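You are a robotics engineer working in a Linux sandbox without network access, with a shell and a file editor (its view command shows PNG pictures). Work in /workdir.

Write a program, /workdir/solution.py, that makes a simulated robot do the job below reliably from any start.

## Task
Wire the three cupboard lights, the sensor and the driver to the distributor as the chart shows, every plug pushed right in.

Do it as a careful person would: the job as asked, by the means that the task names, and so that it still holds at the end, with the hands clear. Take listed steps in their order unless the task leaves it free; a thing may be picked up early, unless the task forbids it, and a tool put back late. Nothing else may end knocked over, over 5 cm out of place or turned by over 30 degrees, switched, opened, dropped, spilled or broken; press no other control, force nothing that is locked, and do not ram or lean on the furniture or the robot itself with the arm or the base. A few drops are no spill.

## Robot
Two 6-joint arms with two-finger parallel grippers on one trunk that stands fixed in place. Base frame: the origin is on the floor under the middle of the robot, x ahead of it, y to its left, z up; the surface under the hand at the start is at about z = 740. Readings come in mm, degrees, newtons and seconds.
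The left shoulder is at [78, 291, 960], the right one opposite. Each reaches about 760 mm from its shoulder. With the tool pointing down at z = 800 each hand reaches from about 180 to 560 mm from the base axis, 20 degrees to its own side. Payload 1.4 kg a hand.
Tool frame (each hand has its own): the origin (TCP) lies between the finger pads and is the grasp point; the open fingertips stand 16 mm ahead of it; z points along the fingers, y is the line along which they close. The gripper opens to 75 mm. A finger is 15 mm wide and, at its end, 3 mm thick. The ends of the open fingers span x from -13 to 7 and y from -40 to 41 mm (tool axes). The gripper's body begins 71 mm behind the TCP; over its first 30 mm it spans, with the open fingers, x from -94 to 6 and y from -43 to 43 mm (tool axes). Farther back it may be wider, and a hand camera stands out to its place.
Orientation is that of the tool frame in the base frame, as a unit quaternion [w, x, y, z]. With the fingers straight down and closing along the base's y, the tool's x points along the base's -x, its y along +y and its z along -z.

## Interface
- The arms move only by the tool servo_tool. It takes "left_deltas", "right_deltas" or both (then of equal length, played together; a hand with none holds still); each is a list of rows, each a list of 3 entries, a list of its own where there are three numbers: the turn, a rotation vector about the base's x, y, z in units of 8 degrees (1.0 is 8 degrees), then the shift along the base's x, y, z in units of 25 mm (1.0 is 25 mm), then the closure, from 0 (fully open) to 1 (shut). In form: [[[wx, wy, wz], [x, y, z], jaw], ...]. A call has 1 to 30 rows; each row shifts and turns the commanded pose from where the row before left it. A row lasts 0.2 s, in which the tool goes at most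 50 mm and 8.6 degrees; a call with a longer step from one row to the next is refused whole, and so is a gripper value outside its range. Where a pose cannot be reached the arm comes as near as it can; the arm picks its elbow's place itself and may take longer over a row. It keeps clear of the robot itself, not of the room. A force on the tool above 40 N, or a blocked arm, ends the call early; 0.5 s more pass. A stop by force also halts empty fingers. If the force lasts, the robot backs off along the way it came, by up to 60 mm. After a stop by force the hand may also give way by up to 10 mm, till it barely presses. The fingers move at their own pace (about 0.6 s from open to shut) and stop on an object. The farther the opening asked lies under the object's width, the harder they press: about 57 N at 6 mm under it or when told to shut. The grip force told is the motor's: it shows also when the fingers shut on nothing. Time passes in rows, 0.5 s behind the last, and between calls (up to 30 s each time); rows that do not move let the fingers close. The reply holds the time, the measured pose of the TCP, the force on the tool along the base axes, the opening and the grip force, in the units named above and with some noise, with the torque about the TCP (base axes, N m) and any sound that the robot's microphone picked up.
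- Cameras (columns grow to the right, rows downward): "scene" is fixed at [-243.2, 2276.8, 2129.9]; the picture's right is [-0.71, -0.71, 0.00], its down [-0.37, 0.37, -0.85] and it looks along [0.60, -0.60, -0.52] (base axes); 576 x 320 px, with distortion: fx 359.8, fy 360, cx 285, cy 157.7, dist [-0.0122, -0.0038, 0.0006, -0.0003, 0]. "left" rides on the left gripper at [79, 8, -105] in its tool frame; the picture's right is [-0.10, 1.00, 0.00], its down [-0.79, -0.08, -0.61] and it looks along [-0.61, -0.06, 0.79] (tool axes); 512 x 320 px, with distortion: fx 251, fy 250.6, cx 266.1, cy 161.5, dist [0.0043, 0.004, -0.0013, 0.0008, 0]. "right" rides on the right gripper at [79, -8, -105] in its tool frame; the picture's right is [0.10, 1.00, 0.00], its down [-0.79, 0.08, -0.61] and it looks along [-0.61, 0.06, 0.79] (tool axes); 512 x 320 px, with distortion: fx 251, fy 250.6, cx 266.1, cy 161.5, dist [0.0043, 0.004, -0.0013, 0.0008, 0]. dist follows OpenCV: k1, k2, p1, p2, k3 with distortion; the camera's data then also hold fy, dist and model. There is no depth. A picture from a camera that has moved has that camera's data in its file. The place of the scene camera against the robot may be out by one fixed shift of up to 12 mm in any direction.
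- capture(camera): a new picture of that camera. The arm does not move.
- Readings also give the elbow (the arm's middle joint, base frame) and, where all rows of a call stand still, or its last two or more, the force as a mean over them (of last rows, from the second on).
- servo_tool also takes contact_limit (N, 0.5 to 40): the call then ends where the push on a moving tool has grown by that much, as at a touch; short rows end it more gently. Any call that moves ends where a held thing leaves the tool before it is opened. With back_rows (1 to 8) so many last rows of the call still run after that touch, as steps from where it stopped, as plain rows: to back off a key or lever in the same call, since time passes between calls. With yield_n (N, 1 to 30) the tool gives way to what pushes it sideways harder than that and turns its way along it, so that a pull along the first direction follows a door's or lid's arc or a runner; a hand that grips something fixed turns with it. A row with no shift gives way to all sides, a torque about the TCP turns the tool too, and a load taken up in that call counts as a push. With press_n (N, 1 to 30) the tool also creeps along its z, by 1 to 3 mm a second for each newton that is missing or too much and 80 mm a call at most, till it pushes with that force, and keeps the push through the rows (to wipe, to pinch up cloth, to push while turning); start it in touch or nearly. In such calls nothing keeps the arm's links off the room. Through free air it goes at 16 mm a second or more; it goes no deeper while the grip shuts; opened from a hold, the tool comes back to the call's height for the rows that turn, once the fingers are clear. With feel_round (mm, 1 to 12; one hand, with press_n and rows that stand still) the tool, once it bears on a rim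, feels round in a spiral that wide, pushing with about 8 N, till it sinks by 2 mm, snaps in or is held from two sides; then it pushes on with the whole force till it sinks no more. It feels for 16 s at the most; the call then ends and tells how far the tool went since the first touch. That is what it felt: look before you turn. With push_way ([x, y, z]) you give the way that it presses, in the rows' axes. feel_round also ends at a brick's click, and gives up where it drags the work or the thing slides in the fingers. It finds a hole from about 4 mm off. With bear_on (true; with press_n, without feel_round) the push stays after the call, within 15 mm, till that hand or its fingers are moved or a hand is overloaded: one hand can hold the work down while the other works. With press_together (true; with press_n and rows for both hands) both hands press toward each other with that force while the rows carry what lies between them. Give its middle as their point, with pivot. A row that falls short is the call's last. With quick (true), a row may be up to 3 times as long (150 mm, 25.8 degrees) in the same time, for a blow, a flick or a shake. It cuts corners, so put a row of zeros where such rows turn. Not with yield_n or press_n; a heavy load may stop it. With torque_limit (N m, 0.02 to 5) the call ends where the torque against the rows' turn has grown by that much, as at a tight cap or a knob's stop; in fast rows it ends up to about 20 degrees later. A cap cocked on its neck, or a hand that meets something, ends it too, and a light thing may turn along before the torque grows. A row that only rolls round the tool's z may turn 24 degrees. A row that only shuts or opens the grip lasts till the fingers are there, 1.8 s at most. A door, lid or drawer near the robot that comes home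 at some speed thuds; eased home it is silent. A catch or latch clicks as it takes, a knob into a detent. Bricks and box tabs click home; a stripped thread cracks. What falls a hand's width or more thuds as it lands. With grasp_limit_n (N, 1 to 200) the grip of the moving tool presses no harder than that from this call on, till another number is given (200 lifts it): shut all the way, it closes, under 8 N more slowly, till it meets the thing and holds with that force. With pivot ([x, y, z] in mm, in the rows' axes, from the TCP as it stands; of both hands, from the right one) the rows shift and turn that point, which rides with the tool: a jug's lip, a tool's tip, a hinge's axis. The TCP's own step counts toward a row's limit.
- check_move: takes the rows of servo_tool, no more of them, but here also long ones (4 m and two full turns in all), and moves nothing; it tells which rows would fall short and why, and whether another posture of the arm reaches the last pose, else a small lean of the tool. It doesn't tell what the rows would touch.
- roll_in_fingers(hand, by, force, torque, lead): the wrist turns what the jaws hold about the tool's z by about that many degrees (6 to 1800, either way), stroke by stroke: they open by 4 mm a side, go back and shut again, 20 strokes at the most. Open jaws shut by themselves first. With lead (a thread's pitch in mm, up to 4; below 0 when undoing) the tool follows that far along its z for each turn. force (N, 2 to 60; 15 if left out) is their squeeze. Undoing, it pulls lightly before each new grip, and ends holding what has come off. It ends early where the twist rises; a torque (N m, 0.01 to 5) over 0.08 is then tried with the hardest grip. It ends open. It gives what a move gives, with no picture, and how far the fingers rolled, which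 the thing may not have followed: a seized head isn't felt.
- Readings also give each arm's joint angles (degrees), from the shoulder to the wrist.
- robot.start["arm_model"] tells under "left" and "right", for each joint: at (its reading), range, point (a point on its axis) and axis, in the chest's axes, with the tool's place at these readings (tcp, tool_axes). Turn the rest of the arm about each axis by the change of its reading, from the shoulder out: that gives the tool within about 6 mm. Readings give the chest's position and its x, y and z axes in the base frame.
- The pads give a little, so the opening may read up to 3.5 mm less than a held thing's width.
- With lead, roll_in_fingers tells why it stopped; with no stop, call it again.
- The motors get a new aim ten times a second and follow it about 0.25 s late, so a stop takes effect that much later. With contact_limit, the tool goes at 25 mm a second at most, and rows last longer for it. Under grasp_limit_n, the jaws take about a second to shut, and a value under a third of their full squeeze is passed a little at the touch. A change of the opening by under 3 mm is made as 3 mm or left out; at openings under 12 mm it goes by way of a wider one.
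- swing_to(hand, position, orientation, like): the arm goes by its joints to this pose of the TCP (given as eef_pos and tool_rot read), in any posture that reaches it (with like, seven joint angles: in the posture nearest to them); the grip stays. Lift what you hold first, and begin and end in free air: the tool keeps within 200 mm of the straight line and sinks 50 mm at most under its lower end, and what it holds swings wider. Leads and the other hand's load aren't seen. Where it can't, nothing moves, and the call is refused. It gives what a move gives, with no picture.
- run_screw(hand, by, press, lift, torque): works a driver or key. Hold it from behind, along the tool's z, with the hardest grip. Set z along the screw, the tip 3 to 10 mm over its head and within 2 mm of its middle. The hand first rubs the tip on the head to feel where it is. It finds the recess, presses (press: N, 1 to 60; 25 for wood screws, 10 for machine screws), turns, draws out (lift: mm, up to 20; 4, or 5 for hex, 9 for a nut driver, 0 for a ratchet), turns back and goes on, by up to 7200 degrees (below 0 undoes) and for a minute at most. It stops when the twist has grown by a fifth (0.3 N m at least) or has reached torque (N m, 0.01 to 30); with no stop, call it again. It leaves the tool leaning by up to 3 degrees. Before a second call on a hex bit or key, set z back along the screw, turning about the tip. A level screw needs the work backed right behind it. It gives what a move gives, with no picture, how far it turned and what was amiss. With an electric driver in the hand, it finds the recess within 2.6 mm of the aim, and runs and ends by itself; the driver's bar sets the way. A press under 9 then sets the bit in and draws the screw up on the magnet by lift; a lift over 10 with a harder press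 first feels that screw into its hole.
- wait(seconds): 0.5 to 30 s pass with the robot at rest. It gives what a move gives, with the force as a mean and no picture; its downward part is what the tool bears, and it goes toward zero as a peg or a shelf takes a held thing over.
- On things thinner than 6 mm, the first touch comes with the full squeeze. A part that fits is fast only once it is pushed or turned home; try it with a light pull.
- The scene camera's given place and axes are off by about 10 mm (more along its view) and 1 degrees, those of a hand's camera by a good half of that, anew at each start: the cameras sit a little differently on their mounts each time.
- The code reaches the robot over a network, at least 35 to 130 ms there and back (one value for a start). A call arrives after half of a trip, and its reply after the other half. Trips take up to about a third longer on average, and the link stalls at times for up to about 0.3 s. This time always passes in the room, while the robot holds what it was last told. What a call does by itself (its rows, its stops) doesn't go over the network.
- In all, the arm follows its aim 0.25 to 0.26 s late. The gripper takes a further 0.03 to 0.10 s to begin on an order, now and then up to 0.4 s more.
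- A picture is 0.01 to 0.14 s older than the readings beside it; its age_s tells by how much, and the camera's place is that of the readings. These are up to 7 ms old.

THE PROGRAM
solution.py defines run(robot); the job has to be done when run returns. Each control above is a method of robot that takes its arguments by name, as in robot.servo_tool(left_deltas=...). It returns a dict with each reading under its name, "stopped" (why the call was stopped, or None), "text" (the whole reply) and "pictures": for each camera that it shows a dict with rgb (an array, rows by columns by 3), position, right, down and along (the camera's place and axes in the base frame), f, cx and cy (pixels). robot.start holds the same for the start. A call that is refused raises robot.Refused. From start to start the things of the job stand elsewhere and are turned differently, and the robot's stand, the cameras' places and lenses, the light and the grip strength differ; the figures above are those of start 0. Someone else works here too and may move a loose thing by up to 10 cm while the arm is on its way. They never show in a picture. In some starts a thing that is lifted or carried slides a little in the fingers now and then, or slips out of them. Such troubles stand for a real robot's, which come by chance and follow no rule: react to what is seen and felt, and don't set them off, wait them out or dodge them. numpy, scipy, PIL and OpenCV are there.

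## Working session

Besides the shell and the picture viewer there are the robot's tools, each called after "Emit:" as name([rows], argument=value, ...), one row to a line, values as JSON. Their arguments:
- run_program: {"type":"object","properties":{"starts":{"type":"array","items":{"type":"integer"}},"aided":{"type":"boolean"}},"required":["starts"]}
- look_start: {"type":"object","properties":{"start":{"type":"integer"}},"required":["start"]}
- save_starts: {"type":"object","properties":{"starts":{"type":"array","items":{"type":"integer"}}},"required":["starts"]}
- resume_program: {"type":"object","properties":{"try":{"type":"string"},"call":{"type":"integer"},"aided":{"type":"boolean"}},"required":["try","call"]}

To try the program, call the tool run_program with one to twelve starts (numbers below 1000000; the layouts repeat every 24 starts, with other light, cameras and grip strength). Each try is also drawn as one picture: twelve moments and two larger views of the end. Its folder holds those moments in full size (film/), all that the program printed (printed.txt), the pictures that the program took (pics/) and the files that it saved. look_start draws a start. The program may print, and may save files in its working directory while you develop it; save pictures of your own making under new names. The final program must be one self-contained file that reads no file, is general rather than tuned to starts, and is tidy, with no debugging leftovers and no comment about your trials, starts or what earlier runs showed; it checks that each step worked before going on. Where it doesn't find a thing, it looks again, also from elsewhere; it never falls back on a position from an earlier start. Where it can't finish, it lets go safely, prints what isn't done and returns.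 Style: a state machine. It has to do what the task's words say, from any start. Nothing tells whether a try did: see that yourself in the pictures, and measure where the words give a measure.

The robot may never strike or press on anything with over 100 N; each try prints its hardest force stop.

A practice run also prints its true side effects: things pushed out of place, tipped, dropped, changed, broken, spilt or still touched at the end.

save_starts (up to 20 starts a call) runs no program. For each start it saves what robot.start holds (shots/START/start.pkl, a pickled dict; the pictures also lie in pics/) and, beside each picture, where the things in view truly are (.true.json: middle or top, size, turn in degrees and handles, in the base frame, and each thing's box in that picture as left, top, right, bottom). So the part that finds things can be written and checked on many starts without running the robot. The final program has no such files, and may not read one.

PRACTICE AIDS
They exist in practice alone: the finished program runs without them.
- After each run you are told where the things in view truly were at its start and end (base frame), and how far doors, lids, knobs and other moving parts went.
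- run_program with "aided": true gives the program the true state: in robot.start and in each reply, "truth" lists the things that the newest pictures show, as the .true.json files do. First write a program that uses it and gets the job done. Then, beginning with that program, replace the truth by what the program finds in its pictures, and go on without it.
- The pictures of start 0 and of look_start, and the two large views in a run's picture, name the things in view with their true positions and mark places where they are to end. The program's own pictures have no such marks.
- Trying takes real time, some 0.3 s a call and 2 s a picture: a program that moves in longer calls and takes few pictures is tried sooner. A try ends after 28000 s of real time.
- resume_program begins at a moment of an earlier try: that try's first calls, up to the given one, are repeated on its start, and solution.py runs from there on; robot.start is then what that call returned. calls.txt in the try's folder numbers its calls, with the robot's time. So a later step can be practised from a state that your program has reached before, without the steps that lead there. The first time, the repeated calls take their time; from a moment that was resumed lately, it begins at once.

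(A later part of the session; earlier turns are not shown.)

```bash
cd /workdir && cat src/c_calibration.py src/d_motion.py
```

```text
# ----------------------------------------------------------------------------------------------------------------
# Calibration: the cameras' mounts from the fingertips, the arms' models from marks seen in several pictures
# ----------------------------------------------------------------------------------------------------------------

TIP_HALF_THICKNESS = 1.8
BOX_TOP = TABLE + 44.0
SLACK_SPREAD = vec([0.5] * 3, [math.radians(0.12)] * 3)
WORK_AREA = Grid((840, 620, TABLE), (-1, 0, 0), (0, -1, 0), (700, 1240))


def find_mount(arm, views):
    """Moves the arm's camera to where both open fingertips are seen as they are. Tells whether they were found."""
    view, zoom = views[-1], 4
    brightest = np.max([v.rgb.mean(2, dtype=np.float32) for v in views], 0)
    tips = np.array([FINGERTIP + [0, side * (view.gap / 2 + TIP_HALF_THICKNESS), 0] for side in (-1, 1)])
    pixels = []
    for u, v in zip(*view.project(view.tcp + tips @ view.tool.T)):
        corner = np.array([int(u) - 36, int(v) - 36])
        patch = cv2.resize(brightest[corner[1]:corner[1] + 90, corner[0]:corner[0] + 72], None, fx=zoom, fy=zoom,
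                           interpolation=cv2.INTER_CUBIC)
        dark = np.percentile(patch[-10 * zoom:], 10)
        light = min(np.percentile(patch[:14 * zoom], 5), dark + 70.0)
        labels = ndimage.label(patch < 0.5 * (dark + light))[0]
        bottom = labels[-1][labels[-1] > 0]
        if light < dark + 20 or not len(bottom):
            return False
        rows, columns = np.nonzero(labels == np.bincount(bottom).argmax())
        top = rows.min()
        if top < 6 * zoom or not 4 * zoom < np.sum(rows == top + 3 * zoom) < 12 * zoom:
            return False
        pixels.append(corner + (np.array([columns[rows <= top + zoom].mean(), top - 0.5]) + 0.5) / zoom - 0.5)
    rays = np.c_[view.undistort(pixels), np.ones(2)] @ arm.lens_axes.T
    across = [np.eye(3) - np.outer(ray, ray) / (ray @ ray) for ray in rays]
    eye = np.linalg.solve(sum(across), sum(a @ tip for a, tip in zip(across, tips)))
    note('tips', np.round(pixels, 1).tolist(), eye - arm.told_eye, [norm(a @ (tip - eye)).round(2) for a, tip in zip(across, tips)])  #DBG
    if norm(eye - arm.told_eye) > 20 or max(norm(a @ (tip - eye)) for a, tip in zip(across, tips)) > 1.5:
        return False
    arm.eye, arm.hand_margin = eye, 4
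    return True


class Marks:
    """The distinct spots in one picture: specks on the table and print on the boxes."""

    def __init__(self, view):
        self.view = view
        grid = WORK_AREA
        points = grid.points()[::4, ::4]
        near = view.sample(points)[1] & (norm(points - view.eye, 2) < 2.6 * (view.eye[2] - TABLE))
        self.pixels, self.places = np.zeros((0, 2)), np.zeros((0, 3))
        self.looks, self.on_table = np.zeros((0, 128), np.float32), np.zeros(0, bool)
        if near.sum() < 100:
            return
        (top, bottom), (left, right) = [4 * np.array([index.min(), index.max()]) for index in np.nonzero(near)]
        grid = Grid(grid.place(top, left), grid.down, grid.right, (bottom - top + 1, right - left + 1))
        points = grid.points()
        colour, seen = view.sample(points, blur(view.log, 0.6))
        seen &= norm(points - view.eye, 2) < 2.6 * (view.eye[2] - TABLE)
        weight = seen.astype(np.float32)
        grey = colour.mean(2)
        relief = (grey - masked_blur(grey, weight, 10)) * weight
        image = np.uint8(128 + 127 * np.tanh(4 * relief))
        table = shrink(table_mask(colour, seen) & (np.abs(blur(relief, 2)) < 0.15), 6)
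        sift = cv2.SIFT_create(0, 3, 0.015, 8, 1.6)
        found = {spot.pt: spot for spot in sift.detect(image, shrink(seen, 4).astype(np.uint8)) if spot.size < 12}
        ranked = sorted(found.values(), key=lambda spot: -spot.response)
        plain = [spot for spot in ranked if table[int(spot.pt[1]), int(spot.pt[0])]][:250]
        spots = plain + [spot for spot in ranked if not table[int(spot.pt[1]), int(spot.pt[0])]][:200]
        if not spots:
            return
        for spot in spots:
            spot.angle = 0
        spots, self.looks = sift.compute(image, spots)
        columns, rows = np.transpose([spot.pt for spot in spots]) - 0.25
        self.on_table = table[rows.astype(int), columns.astype(int)]
        self.places = grid.place(rows, columns)
        self.pixels = np.column_stack(view.project(self.places))

    def match(self, other):
        """Index pairs of the spots that both pictures show."""
        pairs = []
        if min(len(self.looks), len(other.looks)) < 8:
            return pairs
        for height, on_table in ((0.0, True), (BOX_TOP - TABLE, False)):
            mine, theirs = [np.flatnonzero(marks.on_table == on_table) for marks in (self, other)]
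            if min(len(mine), len(theirs)) < 8:
                continue
            a, b = [marks.view.on_plane(marks.pixels[index], UP * (TABLE + height))[:, :2]
                    for marks, index in ((self, mine), (other, theirs))]
            first, second = self.looks[mine], other.looks[theirs]
            unlike = (first ** 2).sum(1)[:, None] + (second ** 2).sum(1) - 2 * first @ second.T
            unlike[norm(a[:, None] - b, 2) > 55] = 1e7
            best = unlike.argmin(1)
            least, next_least = np.partition(unlike, 1, axis=1)[:, :2].T
            good = np.flatnonzero((least < 0.72 * next_least) & (least < 280 ** 2)
                                  & (unlike.argmin(0)[best] == np.arange(len(mine))))
            if len(good) < 7:
                continue
            mapping, agree = cv2.estimateAffine2D(a[good], b[best[good]], ransacReprojThreshold=2.5)
            if mapping is not None and agree.sum() >= 6 and np.abs(mapping[:, :2] - np.eye(2)).max() < 0.2:
                good = good[agree.ravel() > 0]
                pairs += zip(mine[good], theirs[best[good]])
        return pairs


def table_mask(colour, seen):
    """Where a rectified picture shows the green top of the table."""
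    smooth = masked_blur(colour, seen.astype(np.float32), 3)
    green = greenness(smooth)
    return seen & (green > 0.5 * np.percentile(green[seen], 80)) & (green > 0.03) & (smooth.mean(2) > 3.9)


class Survey:
    """Fits both arms' models so that all pictures agree on where the marks are (bundle adjustment)."""

    def __init__(self, arms):
        self.arms, self.marks, self.links = list(arms), [], []

    def add(self, view):
        marks = Marks(view)
        start = np.cumsum([0] + [len(m.pixels) for m in self.marks])
        for other, first in zip(self.marks, start):
            self.links += [(start[-1] + mine, first + theirs) for mine, theirs in marks.match(other)]
        self.marks.append(marks)

    def tracks(self):
        """For each sighting of a mark seen more than once: its picture, its mark, its ray and whether on the table."""
        views = np.repeat(np.arange(len(self.marks)), [len(m.pixels) for m in self.marks])
        graph = sparse.coo_matrix((np.ones(len(self.links)), np.transpose(self.links)), shape=(len(views),) * 2)
        labels = csgraph.connected_components(graph, directed=False)[1]
        keep = np.bincount(labels)[labels] > 1
        rays = np.vstack([m.view.undistort(m.pixels) for m in self.marks if len(m.pixels)])
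        on_table = np.concatenate([m.on_table for m in self.marks])
        return views[keep], np.unique(labels[keep], return_inverse=True)[1], rays[keep], on_table[keep]

    def fit(self, rounds=14, tolerance=16.0):
        """Returns how many sightings agree with the fit for each arm."""
        if not self.links:
            return [0] * len(self.arms)
        views = [m.view for m in self.marks]
        which, mark, rays, on_table = self.tracks()
        count, size = np.bincount(mark), len(MODEL_MEAN)
        flat = np.bincount(mark, on_table) > 0
        height = np.where(flat, TABLE, BOX_TOP)
        eyes, axes = np.array([v.eye for v in views])[which], np.array([v.axes for v in views])[which]
        way = np.einsum("nij,nj->ni", axes, np.c_[rays, np.ones(len(rays))])
        hits = eyes + way * ((height[mark] - eyes[:, 2]) / way[:, 2])[:, None]
        places = np.column_stack([np.bincount(mark, hits[:, k]) / count for k in range(3)])
        owner = np.array([self.arms.index(v.arm) for v in views])
        shared = size * len(self.arms)
        stiffness = vec(np.tile(MODEL_SPREAD, len(self.arms)), np.tile(SLACK_SPREAD, len(views))) ** -2.0
        for step in range(rounds):
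            scale = max(0.6, tolerance * 0.7 ** step)
            eyes, axes = np.array([v.eye for v in views])[which], np.array([v.axes for v in views])[which]
            offset = places[mark] - eyes
            local = np.einsum("nji,nj->ni", axes, offset)
            focal = views[0].lens[0, 0]
            error = focal * (local[:, :2] / local[:, 2:] - rays)
            weight = 1.0 / (0.5 * np.sqrt(1 + (norm(error, 1) / scale) ** 2))
            by_local = np.concatenate([np.broadcast_to(np.eye(2), (len(rays), 2, 2)),
                                       -(local[:, :2] / local[:, 2:])[..., None]], 2)
            by_place = (weight * focal / local[:, 2])[:, None, None] * by_local @ axes.transpose(0, 2, 1)
            by_camera = np.concatenate([-by_place, by_place @ skew(offset)], 2)
            by_model = by_camera @ np.array([v.arm.camera_jacobian(v) for v in views])[which]
            cameras = sparse.hstack([block_rows(by_model, owner[which], len(self.arms)),
                                     block_rows(by_camera, which, len(views))]).tocsr()
            points = block_rows(by_place, mark, len(count))
            error = error * weight[:, None]
            lifted = places[:, 2] - height
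            hold = np.where(flat, 0.4 ** -2.0 / (1 + (lifted / scale) ** 2), 15.0 ** -2.0)
            blocks = np.tile(np.eye(3) * 1e-6, (len(count), 1, 1))
            np.add.at(blocks, mark, by_place.transpose(0, 2, 1) @ by_place)
            blocks[:, 2, 2] += hold
            inverse = sparse.block_diag(np.linalg.inv(blocks), format="csr")
            pull = points.T @ error.ravel() + np.outer(hold * lifted, UP).ravel()
            mixed = cameras.T @ points
            strain = vec(*[arm.model - MODEL_MEAN for arm in self.arms], *[v.slack for v in views])
            normal = (cameras.T @ cameras - mixed @ inverse @ mixed.T).toarray() + np.diag(stiffness)
            change = -np.linalg.solve(normal, cameras.T @ error.ravel() + stiffness * strain - mixed @ (inverse @ pull))
            places -= (inverse @ (pull + mixed.T @ change)).reshape(-1, 3)
            for arm, part in zip(self.arms, change[:shared].reshape(-1, size)):
                arm.model += part
            for view, part in zip(views, change[shared:].reshape(-1, 6)):
                view.slack += part
                view.update()
        agree = norm(error, 1) / weight < 1.0
        self.debug = dict(places=places, flat=flat, count=count, agree=np.bincount(which, agree, len(views)), err=norm(error, 1) / weight)  #DBG
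        return [int(agree[owner[which] == k].sum()) for k in range(len(self.arms))]


def block_rows(blocks, columns, count):
    """A sparse matrix with one of these blocks in each block row, in the given block column."""
    return sparse.bsr_matrix((blocks, columns, np.arange(len(blocks) + 1)),
                             shape=(len(blocks) * blocks.shape[1], count * blocks.shape[2])).tocsr()
# ----------------------------------------------------------------------------------------------------------------
# Motion: straight paths, and the joints' friction taken out by feed-forward and by closing the loop
# ----------------------------------------------------------------------------------------------------------------

FRICTION = vec(0.22, 0.65, 0.52, 0.45, 0.36, 0.33)
STICKINESS = vec(0.12, 0.17, 0.28, 0.22, 0.13, 0.15)
STIFFNESS = vec(80.0, 80.0, 80.0, 10.0, 10.0, 10.0)  # N m per radian
MOST_ROWS, ROW_TURN = 30, 7.0
CRUISE = TABLE + 90.0
GAZE = vec(-0.39, 0.0, 0.92)  # in the tool frame: where the camera sees past the fingers


class Trouble(Exception):
    """A step did not work out."""


class Rig:
    """Moves the arms and takes their pictures."""

    def __init__(self, robot):
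        self.robot = robot
        self.arms = [Arm(robot.start, hand) for hand in HANDS]
        self.parked, self.heard = set(), ""

    @staticmethod
    def rows_between(arm, start, end, shift, angle):
        """How many rows of so long a shift or so wide an angle lead from one posture to another."""
        (a, a_tool), (b, b_tool) = arm.chain.forward(start)[:2], arm.chain.forward(end)[:2]
        return max(norm(b - a) / shift, math.degrees(norm(rotvec_of(b_tool @ a_tool.T))) / angle, 1e-6)

    def play(self, arm, aims):
        """Commands these motor angles, one to a row. Returns why the rows ended early, if they did."""
        steps = zip(np.vstack([arm.aim, aims]), aims)
        aims = [q for a, b in steps for q in np.linspace(a, b, 2 + int(self.rows_between(arm, a, b, 46.0, 8.2)))[1:]]
        for first in range(0, len(aims), MOST_ROWS):
            part = np.vstack([arm.aim, aims[first:first + MOST_ROWS]])
            poses = [arm.chain.forward(q)[:2] for q in part]
            rows = [[(np.degrees(rotvec_of(tool @ last_tool.T)) / 8.0).tolist(), ((tcp - last) / 25.0).tolist(), arm.jaw]
                    for (last, last_tool), (tcp, tool) in zip(poses, poses[1:])]
            try:
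                reply = self.robot.servo_tool(**{arm.hand + "_deltas": rows})
            except self.robot.Refused as refusal:
                raise Trouble(f"a move was refused: {refusal}") from refusal
            arm.aim = part[-1]
            for each in self.arms:
                each.read(reply)
            self.heard += str(reply.get("heard") or "")
            stopped = reply["stopped"] or ("out of reach" if "out of reach" in reply["text"] else None)
            if stopped and "the measured one" in stopped:
                arm.aim = arm.q.copy()
            elif stopped:
                line = np.vstack([np.linspace(a, b, 20) for a, b in zip(part, part[1:])])
                arm.aim = line[norm(line - arm.q, 1).argmin()]
            if stopped:
                return stopped
        return None

    def path(self, arm, poses, speed):
        """Motor angles, a row apart, that lead on straight lines by way of these poses of the tool to the last one."""
        knots, rows = [arm.q], [0.0]
        for number, (tcp, tool) in enumerate(poses, 1):
            start, (goal, miss) = knots[-1], arm.solve(tcp, tool)
            if miss > (3.0 if number == len(poses) else 30.0):
                raise Trouble(f"the {arm.hand} hand cannot reach {np.round(tcp).tolist()}")
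            origin = arm.true_pose(start)[0]
            for part in np.linspace(0, 1, 2 + int(norm(tcp - origin) / 25 + np.abs(goal - start).max() / 12))[1:]:
                q = start + part * (goal - start)
                straight, miss = arm.solve(origin + part * (tcp - origin), arm.true_pose(q)[1], q)
                knots.append(straight if miss < 1.0 else q)
                rows.append(rows[-1] + self.rows_between(arm, *knots[-2:], speed, ROW_TURN))
        pace = np.cumsum([0.5] + [1.0] * math.ceil(rows[-1] - 1.3) + [0.55, 0.25])
        return np.transpose([np.interp(pace / pace[-1] * rows[-1], rows, joint) for joint in np.transpose(knots)])

    def follow(self, arm, path):
        """Plays a path with each joint's aim ahead of it by that joint's friction."""
        way, aims = np.clip((arm.aim - arm.q) / FRICTION, -1, 1), []
        for before, q in zip(np.vstack([arm.q, path]), path):
            way = np.clip(way + (q - before) / 0.06, -1, 1)
            aims.append(q + FRICTION * way)
        stopped = self.play(arm, aims)
        if not stopped:
            drift = arm.aim - arm.q - FRICTION * way
            arm.aim = arm.aim - drift * (0.2 if np.abs(drift).max() < 1.2 else 1.0)
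        return stopped

    def move(self, arm, *poses, speed=38.0):
        """Goes through these poses of the tool, in free air."""
        stopped = self.follow(arm, self.path(arm, poses, speed))
        if stopped:
            raise Trouble(f"the {arm.hand} arm was stopped: {stopped}")

    def settle(self, arm, tcp, tool, tolerance, axes, tip=FINGERTIP, nudges=10):
        """Nudges the joints that promise most until a point of the tool is in place, along the given axes."""
        scale = np.diag(1.0 / vec(tolerance)) @ axes.T
        for attempt in range(nudges + 1):
            at, rot = arm.true_pose()
            points, joints = arm.chain.forward(arm.q)[2:]
            error = vec(scale @ (tcp + tool @ tip - at - rot @ tip), np.degrees(rotvec_of(tool @ rot.T)) / 2.5)
            note("   settle", attempt, error.round(1))  #DBG
            if norm(error) < 1.0 + 0.06 * attempt or attempt == nudges:
                return norm(error) < 2.0
            effect = np.vstack([scale @ np.radians(np.cross(joints, at + rot @ tip - points)).T, joints.T / 2.5])
            plans = []
            for used in itertools.product((0.0, 1.0), repeat=6):
                part = effect * used
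                step = np.linalg.solve(part.T @ part + 0.05 * np.eye(6), part.T @ error)
                plans.append((3.0 * norm(error - part @ step) ** 2 + norm(part * STICKINESS) ** 2, step))
            step = min(plans[1:], key=lambda plan: plan[0])[1]
            way, lag = np.sign(step) * (np.abs(step) > 0.01), arm.aim - arm.q
            lag = np.where(way, way * np.maximum(0.8 * FRICTION, way * lag), np.clip(lag, -FRICTION / 2, FRICTION / 2))
            aim = arm.q + step + lag
            if self.play(arm, np.linspace(arm.aim, aim, 3 + int(np.abs(step).max()))[1:]):
                return False

    def loaded(self, arm, tool, tip, force):
        """The motor angles that hold a point of the tool where it is, in these axes and against this force."""
        at, rot = arm.true_pose()
        q = arm.solve(at + (rot - tool) @ tip, tool, arm.q)[0]
        at, rot, points, axes = arm.chain.forward(q)
        return q + np.degrees(np.cross(axes, (at + rot @ tip - points) / 1000.0) @ force / STIFFNESS)

    def ramp(self, arm, *aims, pace=2.5):
        """Leads the motors' aims evenly through these angles, by so many degrees a row at the most."""
        rows = [arm.aim]
        for aim in aims:
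            rows += list(np.linspace(rows[-1], aim, 2 + int(np.abs(aim - rows[-1]).max() / pace))[1:])
        return self.play(arm, rows[1:])

    def grip(self, arm, gap):
        """Opens or shuts the fingers where they are."""
        arm.set_gap(gap)
        self.play(arm, [arm.aim] * 3)

    def travel(self, arm, tcp, tool):
        """Goes to a pose by way of the cruising height."""
        at, rot = arm.true_pose()
        over = vec(tcp[:2], max(tcp[2], CRUISE))
        way = [(vec(at[:2], CRUISE), rot)] if at[2] < CRUISE - 10.0 else []
        self.parked.discard(arm)
        self.move(arm, *way, (over, tool))
        if tcp[2] < CRUISE:
            self.move(arm, (tcp, tool), speed=20.0)

    def park(self, arm):
        if arm not in self.parked:
            self.travel(arm, vec(230.0, 430.0 * arm.side, 1000.0), tool_axes(30.0 * arm.side))
            self.parked.add(arm)

    def reach(self, arm, tcp, tool):
        """Goes to a pose after the other arm has made room."""
        self.park(self.arms[1 - self.arms.index(arm)])
        self.travel(arm, tcp, tool)

    def look(self, arm):
        picture = self.robot.capture(camera=arm.hand)["pictures"][arm.hand]
        arm.read_picture(picture)
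        return View(picture, arm)

    def behold(self, arms, point, heading, tilt, distance):
        """A view of a point from as near to this direction as one of the arms gets, or None."""
        for swing, lean in sorted(itertools.product((0, -20, 20, -45, 45), (0, 12, -10, 25, 40)), key=norm):
            tool = tool_axes(heading + swing, tilt + lean)
            for arm in arms:
                tcp = point - tool @ (arm.eye + distance * GAZE)
                if tcp[2] > BOX_TOP + 25.0 and arm.room(tcp, tool) > 2.0:
                    self.reach(arm, tcp, tool)
                    return self.look(arm)
        return None
```

```bash
cd /workdir && cat src/e_board.py src/f_chart.py src/g_leads.py
```

```text
# ----------------------------------------------------------------------------------------------------------------
# The board. Its frame: ahead of the boxes' faces, to the left of the distributor's middle, and height
# ----------------------------------------------------------------------------------------------------------------

SOCKET_HEIGHT, PLATE_TOP = TABLE + 31.0, TABLE + 18.0
PLATE = (-4.0, -276.0, 344.0)  # front, right end, left end
LAMPS = (297.0, 213.0, -223.0)
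SENSOR, DRIVER = 139.0, -144.0
TERMINALS = {"S": 80.0, "1": 48.0, "2": 16.0, "3": -16.0, "4": -48.0, "IN": -80.0}
# Each box as (middle, width, depth, brightness).
BOXES = [(left, 70, 80, 0.55) for left in LAMPS] + [(SENSOR, 50, 50, -0.4), (0, 200, 56, 1.0), (DRIVER, 60, 110, 1.0)]
BACK_WALL = 112.0  # the chart and other tall things stand behind this


def mosaic(views, points, image_of=lambda view: view.log, sharpness=4.0, least=0.0):
    """What the views show at these points, the near and steep ones counting most, and how well each point is seen."""
    total, weights, best = 0.0, 1e-12, 0.0
    for view in views:
        values, seen = view.sample(points, image_of(view))
        offset = view.eye - points
        quality = seen * np.maximum(200.0 * offset[..., 2] / (offset ** 2).sum(-1), 0.0)
        weight = (quality > least) * quality ** sharpness
        total, weights, best = total + values * weight[..., None], weights + weight, np.maximum(best, quality)
    return (total / weights[..., None]).astype(np.float32), best


def colourfulness(log_rgb):
    return norm(log_rgb - log_rgb.mean(-1, keepdims=True), -1)


class Board:
    """Where the plate with the lamps, the sensor, the distributor and the driver lies."""

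    def __init__(self, origin, heading):
        self.origin, self.heading = vec(origin[:2], 0.0), heading

    @property
    def axes(self):
        return frame(self.heading)

    def place(self, ahead, left, height=SOCKET_HEIGHT):
        return self.origin + np.stack(np.broadcast_arrays(ahead, left, height), -1) @ self.axes.T

    def local(self, points):
        return (points - self.origin) @ self.axes

    def plan(self, ahead, left, height, shape, step=1.0):
        """A level raster, seen from the robot, that starts at this far left corner."""
        return Grid(self.place(ahead, left, height), -self.axes[:, 0], -self.axes[:, 1], shape, step)

    @staticmethod
    def pattern(step):
        """The tops of the boxes as (brightness, colourfulness), from 84 mm ahead and 340 mm left."""
        ahead, left = np.meshgrid(84 - np.arange(0, 88, step), 340 - np.arange(0, 604, step), indexing="ij")
        picture = np.zeros(ahead.shape + (2,), np.float32)
        picture[..., 0] = 0.3
        for middle, width, depth, brightness in BOXES:
            picture[(abs(left - middle) < width / 2) & (ahead > 0) & (ahead < depth), 0] = brightness
        for middle in LAMPS:
            picture[np.hypot(left - middle, ahead - 52) < 25, 0] = 1.1
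            picture[(abs(left - middle) < 28) & (abs(ahead - 12.5) < 8.5), 1] = 0.8
        return picture

    @classmethod
    def find(cls, views):
        """The board where the pattern of its boxes fits best, and how well it fits (1 at the most)."""
        best = (-1.0, cls((450.0, 0.0), 0.0))
        for step, turns, depth, width in ((6.0, np.arange(-60, 61, 3.0), 400, 800), (2.0, np.arange(-3, 3.1, 0.5), 100, 360)):
            pattern, around = blur(cls.pattern(step), 0.7), best[1]
            for heading in around.heading + turns:
                grid = cls(around.origin, heading).plan(depth + 20, width + 30, BOX_TOP,
                                                        (int(2 * depth / step) - 2, int(2 * width / step)), step)
                colour, quality = mosaic(views, grid.points())
                picture = np.dstack([colour.mean(2), 2.0 * np.minimum(colourfulness(colour), 0.4)])
                picture[quality == 0] = np.median(picture[quality > 0], 0) if quality.any() else 0.0
                fits = np.nan_to_num(cv2.matchTemplate(blur(picture, 0.7), pattern, cv2.TM_CCOEFF_NORMED))
                row, column = np.unravel_index(fits.argmax(), fits.shape)
                if fits.max() > best[0] or best[1] is around:
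                    best = (fits.max(), cls(grid.place(row + 84 / step, column + 340 / step), heading))
        return best[1], best[0]

    def sight(self, view, left, reach):
        """Where the view shows the open socket that is expected here, as (left, height) on the faces, or None."""
        step, half = 0.5, int((reach + 7) / 0.5)
        offsets = step * np.arange(-half, half + 1)
        colour, seen = view.sample(self.place(0.0, left + offsets, SOCKET_HEIGHT + offsets[:, None]))
        grey = colour.mean(2)
        distance = np.hypot(offsets, offsets[:, None])
        usable = shrink(seen, 7) & (distance <= reach)
        if not usable.any():
            return None
        weight = seen.astype(np.float32)
        depth = np.where(usable, masked_blur(grey, weight, 7.0) - masked_blur(grey, weight, 2.5), -1.0)
        row, column = np.unravel_index(depth.argmax(), depth.shape)
        around = np.hypot(offsets - offsets[column], offsets[:, None] - offsets[row])
        rim = grey[seen & (around > 4.5) & (around < 6.5)]
        contrast = np.median(rim) - grey[row, column]
        if contrast < 0.2 or np.percentile(rim, 90) - np.percentile(rim, 10) > 0.6 * contrast:
            return None
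        mass = np.maximum(np.median(rim) - 0.4 * contrast - grey, 0.0) * (around < 5.0)
        if (mass[~shrink(seen, 1)] > 0).any():
            return None
        return np.array([left + (mass * offsets).sum() / mass.sum(),
                         SOCKET_HEIGHT + (mass * offsets[:, None]).sum() / mass.sum()])

    def sightings(self, view, sockets, reach):
        """(socket, where it is seen) for those of these sockets that the view shows near and square enough."""
        eye = self.local(view.eye)
        near = [left for left in sockets if 0.55 * norm(eye - [0, left, SOCKET_HEIGHT]) < -eye[0] < 290]
        return [(left, seen) for left in near if (seen := self.sight(view, left, reach)) is not None]

    def refine(self, views, sockets):
        """Moves the board to where its sockets are seen. Returns how many sightings agree."""
        agree = 0
        for reach in (8.0, 5.0, 3.0):
            rows, errors = [], []
            for view in views:
                eye = self.local(view.eye)
                for left, seen in self.sightings(view, sockets, reach):
                    slope = (eye[1:] - seen) / -eye[0]
                    rows += [[slope[0], 1.0, -slope[0] * left, 0.0], [slope[1], 0.0, -slope[1] * left, 1.0]]
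                    errors += list(seen - [left, SOCKET_HEIGHT])
            if len(errors) < 12:
                return 0
            rows, errors, weight = np.array(rows), np.array(errors), np.ones(len(errors))
            for _ in range(6):
                shift = np.linalg.solve(rows.T * weight @ rows + np.diag([0.01, 0.01, 500.0, 4.0]),
                                        rows.T * weight @ errors)
                weight = 1.0 / (1.0 + (errors - rows @ shift) ** 2)
            self.origin, self.heading = self.place(shift[0], shift[1], 0.0), self.heading + math.degrees(shift[2])
            agree = int((weight > 0.4).sum() // 2)
            note("board", self.origin, round(self.heading, 2), shift, len(errors) // 2, agree, (1.48 * np.median(abs(errors - rows @ shift))).round(2))  #DBG
        return agree

    def clearance(self, points):
        """How far each point is from the table, the board and the things behind it."""
        ahead, left, height = np.moveaxis(self.local(points), -1, 0)
        beside = np.maximum(np.maximum(left - PLATE[2], PLATE[1] - left), 0.0)

        def outside(front, top):
            gaps = np.stack([front - ahead, height - top, np.where(beside > 0, beside, -np.inf)])
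            return np.where(gaps.max(0) > 0, norm(np.maximum(gaps, 0.0), 0), gaps.max(0))

        return np.minimum.reduce([height - TABLE, BACK_WALL - ahead, outside(PLATE[0], PLATE_TOP),
                                  outside(0.0, BOX_TOP), outside(25.0, BOX_TOP + 6.0)])
# ----------------------------------------------------------------------------------------------------------------
# The chart: five rows, each a coloured label, a line, a dot and the name of a terminal
# ----------------------------------------------------------------------------------------------------------------

CHART_FOOT, CHART_LEAN = 138.0, 33.0
DIGITS = "1234"


def tint(log_rgb, paper):
    """The typical colour of some pixels against that of white paper, without their brightness."""
    colour = np.median(log_rgb, 0) - paper
    return colour - colour.mean()


def find_dots(ink):
    """The (row, column) of the chart's five dots in a picture of it at 1 mm a pixel, or None."""
    above, below = [np.roll(blur(ink, 1.5), shift, 0) for shift in (-14, 14)]
    dots = cv2.dilate(cv2.erode(ink, disc(4)) - np.maximum(above, below), disc(2))
    best, found = 0.15, None
    for pitch, slant in itertools.product(np.arange(40.0, 51.0), np.arange(-6.0, 7.0)):
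        offsets = np.outer(np.arange(-2, 3), (pitch, slant)).astype(int)
        weakest = np.min([np.roll(dots, -offset, (0, 1)) for offset in offsets], 0)[105:-105, 250:-60]
        if weakest.max() > best:
            best, found = weakest.max(), offsets + np.unravel_index(weakest.argmax(), weakest.shape) + (105, 250)
    return found


def read_digit(window, prints):
    """The digit whose print on the distributor looks like this part of the chart, or None."""
    likeness = [max(cv2.matchTemplate(window, cv2.resize(digit, None, fx=scale, fy=scale), cv2.TM_CCOEFF_NORMED).max()
                    for scale in (0.62, 0.68, 0.74)) for digit in prints]
    second, first = np.sort(likeness)[-2:]
    note("   digit", np.round(likeness, 2))  #DBG
    return DIGITS[np.argmax(likeness)] if first > 0.65 and first > second + 0.08 else None


def read_chart(view, board, views):
    """The terminal for each lamp as this view shows the chart, or None. The other views show the boxes' tops."""
    up = board.axes @ frame(0.0, 90.0 - CHART_LEAN)[:, 0]
    grid = Grid(board.place(CHART_FOOT, 540.0, TABLE) + 350.0 * up, -up, -board.axes[:, 1], (380, 520))
    colour, seen = view.sample(grid.points())
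    grey = colour.mean(2)
    ink = (blur(cv2.dilate(grey, disc(14)), 5.0) - grey) * seen
    dots = find_dots(ink)
    if dots is None:
        return None
    along = np.arange(-140.0, -25.0)
    slope = max(np.arange(-0.15, 0.15, 0.005), key=lambda rise: lookup(
        blur(ink, 1.5), dots[:, 1:] + along, dots[:, :1] + rise * along).mean())
    paper = np.median(np.vstack([colour[row - 15:row + 15, column + 50:column + 70].reshape(-1, 3)
                                 for row, column in dots[:3]]), 0)
    along, across = np.meshgrid(np.arange(-250, -160), np.arange(-13, 14))
    labels = []
    for row, column in dots:
        cells = ((row + slope * along + across).astype(int).clip(0, len(grey) - 1), (column + along).clip(0))
        labels.append(tint(colour[cells][seen[cells]], paper) if seen[cells].mean() > 0.25 else np.zeros(3))

    def top(ahead, left, shape):
        return mosaic(views, board.plan(ahead, left, BOX_TOP, shape, 0.5).points())[0]

    prints = [top(34.0, TERMINALS[digit] + 11.0, (56, 44)).mean(2) for digit in DIGITS]
    white = np.median(top(54.0, 90.0, (100, 360)).reshape(-1, 3), 0)
    wiring = {}
    for lamp in LAMPS:
        label = tint(top(20.0, lamp + 26.0, (30, 104)).reshape(-1, 3), white)
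        alike = [each @ label / (max(norm(each), 0.12) * max(norm(label), 0.1)) for each in labels]
        note("   lamp", lamp, np.round(alike, 2), label)  #DBG
        row, column = dots[np.argmax(alike)]
        window = np.s_[max(row - 26, 0):row + 27, column + 8:column + 54]
        if max(alike) < 0.75 or seen[window].mean() < 0.95:
            return None
        wiring[lamp] = read_digit(grey[window], prints)
    return wiring if len(set(wiring.values()) - {None}) == len(LAMPS) else None
# ----------------------------------------------------------------------------------------------------------------
# Plugs and leads on the table. A plug's frame: the middle of its body, x along the pin
# ----------------------------------------------------------------------------------------------------------------

COLOURS = WHITE, BLACK, RED = ("white", "black", "red")
HALF_LENGTH, HALF_WIDTH, TAIL, CABLE_RADIUS = 13.0, 6.5, 10.0, 1.75
PIN = {WHITE: 10.0, BLACK: 15.0, RED: 10.0}
CABLE = {WHITE: 430.0, BLACK: 265.0, RED: 245.0}  # from tail to tail, or to the driver
WORST_MISFIT = 70.0
GREEN = np.float32([-0.2, 1.0, -0.8])
TABLE_FRONT, TABLE_RIGHT, TABLE_LEFT = -248.0, -440.0, 505.0
BODY = np.array(list(itertools.product((-HALF_LENGTH, HALF_LENGTH), *[(-HALF_WIDTH, HALF_WIDTH)] * 2)))


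class Plug:
    """A plug and how it lies; fit tells how clearly it was seen, and surety how clearly which end has the pin."""

    def __init__(self, colour, centre, axes, fit=0.0, surety=0.0):
        self.colour, self.centre, self.axes, self.fit, self.surety = colour, vec(centre), axes, fit, surety

    def reversed(self):
        return Plug(self.colour, self.centre, self.axes * [-1, -1, 1], self.fit, -self.surety)

    @property
    def heading(self):
        return heading_of(self.axes[:, 0])

    def place(self, along, left=0.0, up=0.0):
        return self.centre + np.stack(np.broadcast_arrays(along, left, up), -1) @ self.axes.T

    def __repr__(self):  #DBG
        return f"<{self.colour} {self.centre.round(1)} h{self.heading:.0f} f{self.fit:.2f} s{self.surety:.2f}>"  #DBG


def on_table(local, margin=0.0):
    """Whether these places, in the board's frame, lie on the free part of the table."""
    ahead, left = local[..., 0], local[..., 1]
    plate = (ahead > PLATE[0] - margin) & (left > PLATE[1] - margin) & (left < PLATE[2] + margin)
    return ((ahead > TABLE_FRONT + margin) & (ahead < BACK_WALL - margin) & (left > TABLE_RIGHT + margin)
            & (left < TABLE_LEFT - margin) & ~plate)


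def paints(view, board):
    """How white, black and red each pixel is against the table around it, in three channels of about 0 to 1.

    A shadow is as green as the table, which tells it from a black plug.
    """
    colour = np.log(blur(view.rgb.astype(np.float32), 0.6) + 3.0)
    small = cv2.resize(colour, None, fx=0.25, fy=0.25, interpolation=cv2.INTER_AREA)
    pixels = 4.0 * np.indices(small.shape[:2])[::-1].reshape(2, -1).T + 1.5
    places = view.on_plane(pixels, UP * TABLE)
    free, inner = [(on_table(board.local(places), margin) & ((places - view.eye) @ view.axes[:, 2] > 0))
                   .reshape(small.shape[:2]).astype(np.float32) for margin in (0.0, 3.0)]
    table = inner * shrink(view.open_mask(), 4)[2::4, 2::4]
    if table.sum() < 30:
        return np.zeros_like(colour)
    ground = np.broadcast_to(np.median(small[table > 0], 0), small.shape)
    for spread, sigma in ((0.3, 8.0), (0.16, 4.0), (0.12, 3.0)):
        weight = table * np.exp(-((small - ground) ** 2).mean(2) / spread ** 2 - (((small - ground) @ GREEN) / 0.1) ** 2)
        ground = (blur(small * weight[..., None], sigma) + 0.02 * ground) / (blur(weight, sigma) + 0.02)[..., None]
    ground, free = [cv2.resize(image, view.rgb.shape[1::-1], interpolation=cv2.INTER_LINEAR) for image in (ground, free)]
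    relief = colour - ground
    light, red = relief.mean(2), np.clip((relief[..., 0] - relief[..., 1:].mean(2) - 0.3) / 0.7, 0.0, 1.0)
    grey = np.clip(-blur(relief @ GREEN, 0.6) / 0.17, -0.2, 1.1) * np.clip(1.0 - 3.0 * red, 0.0, 1.0)
    dark = np.clip((-light - 0.1) / 0.3, 0.0, 1.0)
    white = (1.0 - dark) * (0.4 * grey + 0.6 * np.clip(light / 0.45, -0.2, 1.1) * (red < 0.2))
    black = 0.75 * grey * dark + 0.3 * np.clip((-light - 0.3) / 0.6, 0.0, 1.0) * (red < 0.2)
    return np.dstack([white, black, red]) * (0.4 + 0.6 * free[..., None])


def plug_fit(view, image, centres, axes, margin):
    """How well plugs in these poses fit one channel of a view's paints, and what share of each one is in view."""
    eye = np.einsum("nij,ni->nj", axes, view.eye - centres)

    def shade(points):
        values, seen = view.sample(centres[:, None] + np.einsum("nij,pj->npi", axes, points), image)
        return values, seen.astype(np.float32)

    def step(points, normal):
        (inner, seen), (outer, seen_too) = shade(points - margin * normal), shade(points + margin * normal)
        return ((inner - outer) * seen * seen_too).sum(1) / np.maximum((seen * seen_too).sum(1), 0.5 * len(points))

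    top, seen = shade(np.array([(x, y, HALF_WIDTH) for x in np.linspace(-10, 10, 5) for y in (-4, 0, 4)]))
    top = np.minimum(top, 1.0)
    mean = (top * seen).sum(1) / np.maximum(seen.sum(1), 1.0)
    fit = solid = 0.4 * mean + 0.6 * np.sort(np.where(seen > 0, top, mean[:, None]), 1)[:, :7].mean(1)
    for axis, sign in itertools.product((0, 1), (-1, 1)):
        normal, half = sign * np.eye(3)[axis], BODY[-1, axis]
        spots = np.linspace(-11, 11, 7) if axis else (-5.0, -3.5, 3.5, 5.0)
        edge = half * normal + np.outer(spots, np.eye(3)[1 - axis])
        shown = np.clip((eye @ normal - half) / np.maximum(eye[:, 2], 1.0) * HALF_WIDTH / margin, 0.0, 1.0)
        upper, lower = step(edge + HALF_WIDTH * UP, normal), step(edge - (HALF_WIDTH - 1.0) * UP, normal)
        fit = fit + (0.4 if axis else 0.3) * (np.maximum(upper, -0.1) + shown * np.maximum(lower, 0.0))
    return fit * np.clip(0.4 + 1.1 * solid, 0.4, 1.0), seen.mean(1)


def tail_fit(view, image, plug):
    """How clearly a view shows a tail with a cable behind this plug: from about -1 (none) to 1."""
    eye = (view.eye - plug.centre) @ plug.axes

    def shade(along, left, up):
        values, seen = view.sample(plug.place(along, left, up), image)
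        hidden = along + (eye[0] - along) * (HALF_WIDTH - up) / (eye[2] - up) > -HALF_LENGTH - 1.5
        return (np.clip(values / 0.8, 0.0, 1.0) - 0.5) * (seen & ~(hidden & (eye[0] > along)))

    flanks = shade(np.array([-15.5, -18.0, -20.5]), np.array([[-2.3], [2.3]]), 1.0).mean()
    swing, bend, run = np.meshgrid(np.arange(-24, 25, 6), np.arange(-2.4, 2.5, 0.4), np.arange(2, 40, 4), indexing="ij")
    arcs = -HALF_LENGTH - TAIL - 4.0 * np.exp(1j * np.radians(swing + bend * run)).cumsum(2)
    cable = np.average(shade(arcs.real, arcs.imag, np.maximum(-0.2 * run, -4.5)), 2, 50.0 - run).max()
    return 0.8 * flanks + 1.2 * cable


class Scan:
    """What some views of the table show of the plugs and leads."""

    def __init__(self, views, board):
        self.views, self.board = views, board
        self.paints = {view: paints(view, board) for view in views}

    def picture(self, grid):
        """The paints on a raster, and how well each cell is seen."""
        return mosaic(self.views, grid.points(), self.paints.get)

    def witnesses(self, colour, point):
        """The views that see a point best, each with its weight and its paint of a colour."""
        rated = [(view.sample(point)[1] * (view.eye[2] - TABLE) / norm(view.eye - point) ** 2, view) for view in self.views]
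        return [(quality ** 2, view, np.ascontiguousarray(self.paints[view][..., COLOURS.index(colour)]))
                for quality, view in sorted(rated, key=lambda pair: -pair[0])[:3] if quality > 0]

    def fits(self, colour, centres, axes, margin):
        total, weights = np.zeros(len(centres)), 1e-30
        for weight, view, image in self.witnesses(colour, centres.mean(0)):
            fit, share = plug_fit(view, image, centres, axes, margin)
            weight *= share.mean() ** 4 + 1e-3
            total, weights = total + weight * fit, weights + weight
        return total / weights

    def tail(self, plug):
        """How clearly the views show a tail with a cable behind this plug, or 0 if none of them can tell."""
        witnesses = self.witnesses(plug.colour, plug.place(-HALF_LENGTH))
        return (sum(weight * tail_fit(view, image, plug) for weight, view, image in witnesses)
                / (1e-30 + sum(weight for weight, _, _ in witnesses)))

    def orient(self, plug):
        """The plug, turned round if the cable is seen at its other end."""
        plug.surety = self.tail(plug) - self.tail(plug.reversed())
        return plug if plug.surety > 0 else plug.reversed()

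    def search(self, plug, reach, step, turns, margin):
        """The best of the poses around that of a plug."""
        shifts = np.arange(-reach, reach + 0.01, step)
        centres = plug.place(*np.meshgrid(shifts, shifts)).reshape(-1, 3)
        axes = np.array([frame(plug.heading + angle) for angle in turns])
        centres, axes = np.repeat(centres, len(axes), 0), np.tile(axes, (len(centres), 1, 1))
        fits = self.fits(plug.colour, centres, axes, margin)
        return Plug(plug.colour, centres[fits.argmax()], axes[fits.argmax()], fits.max())

    def sharpen(self, plug):
        plug = self.search(plug, 3.0, 1.0, np.arange(-12, 13, 4), 1.6)
        return self.search(plug, 1.0, 0.5, np.arange(-3, 4, 1.5), 1.2)

    def plugs(self, colour, around=None, reach=None):
        """All that may be plugs of a colour, the clearest first."""
        if around is None:
            grid = self.board.plan(60, TABLE_LEFT, TABLE + 11.0, (215, 630), 1.5)
        else:
            grid = Grid(vec(around[:2] + reach, TABLE + 11.0), (-1, 0, 0), (0, -1, 0), (int(reach / 0.75),) * 2, 1.5)
        picture, quality = self.picture(grid)
        inside = on_table(self.board.local(grid.points()), -4.0) & (quality > 0.2)
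        solid = blur(cv2.morphologyEx(np.clip(picture[..., COLOURS.index(colour)], 0, 1) * inside, cv2.MORPH_OPEN, disc(2)), 4.0)
        peaks = np.argwhere((solid == cv2.dilate(solid, disc(5))) & (solid > 0.12))
        found = []
        for row, column in sorted(peaks, key=lambda peak: -solid[tuple(peak)])[:16]:
            plug = Plug(colour, vec(grid.place(row, column)[:2], TABLE + HALF_WIDTH), np.eye(3))
            found.append(self.sharpen(self.search(plug, 7.5, 2.5, np.arange(0, 180, 15), 2.4)))
        distinct = []
        for plug in sorted(found, key=lambda each: -each.fit):
            local = self.board.local(plug.centre)
            if on_table(local, 2.0 if local[0] < 15.0 else 30.0) and not any(overlap(plug, other) for other in distinct):
                distinct.append(self.orient(plug))
        return distinct

    def misfits(self, plugs):
        """For each two of these white plugs, how badly a white cable of the right length fits between their tails."""
        grid = self.board.plan(20.0, TABLE_LEFT, TABLE + 3.0, (290, 945))
        picture, quality = self.picture(grid)
        gaps = np.where(quality > 0.2, 1.0 - np.clip(blur(picture[..., 0], 0.7) / 0.7, 0.0, 1.0), 0.6).astype(np.float32)
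        tails, ways = [np.array([complex(*grid.cell(plug.place(along))) for plug in plugs])
                       for along in (-HALF_LENGTH - TAIL, -HALF_LENGTH - TAIL - 1.0)]
        ways = ways - tails
        costs = np.empty((len(plugs), len(plugs)))
        for k, (tail, way) in enumerate(zip(tails, ways)):
            ends, courses, cost = trace(gaps, tail, way, CABLE[WHITE])
            miss = (ends[:, None] - tails) / ways
            costs[k] = (cost[:, None] + (miss.real / 3.0) ** 2 + (miss.imag / 2.0) ** 2
                        + (np.angle(-courses[:, None] / ways, deg=True) / 15.0) ** 2).min(0)
        return np.minimum(0.5 * (costs + costs.T), WORST_MISFIT)


def trace(gaps, start, way, length):
    """The ends, last directions and costs of the smooth lines of that length that keep best off the gaps.

    Places and directions are complex numbers: row + i * column.
    """
    count, bends = round(length / 6.0), np.array([-24.0, -12.0, -4.0, 0.0, 4.0, 12.0, 24.0])
    ends, ways, costs = np.array([start]), np.array([way]), np.zeros(1)
    for _ in range(count):
        ways = ways[:, None] * np.exp(1j * np.radians(bends))
        middles, ends = [(ends[:, None] + ways * part * length / count).ravel() for part in (0.5, 1.0)]
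        costs = (costs[:, None] + (bends / 22.0) ** 2).ravel() + sum(lookup(gaps, p.imag, p.real) for p in (middles, ends))
        ways, order = ways.ravel(), costs.argsort()
        cells = np.round(ends.real / 2.0) + 1e3 * np.round(ends.imag / 3.0) + 1e6 * np.round(np.angle(ways, deg=True) / 10.0)
        keep = order[np.sort(np.unique(cells[order], return_index=True)[1])[:1500]]
        ends, ways, costs = ends[keep], ways[keep], costs[keep]
    return ends, ways, costs


def overlap(plug, other):
    axis, other_axis = [each.place(np.linspace(-11, 11, 6)) for each in (plug, other)]
    return norm(axis[:, None, :2] - other_axis[:, :2], 2).min() < 8.0
```

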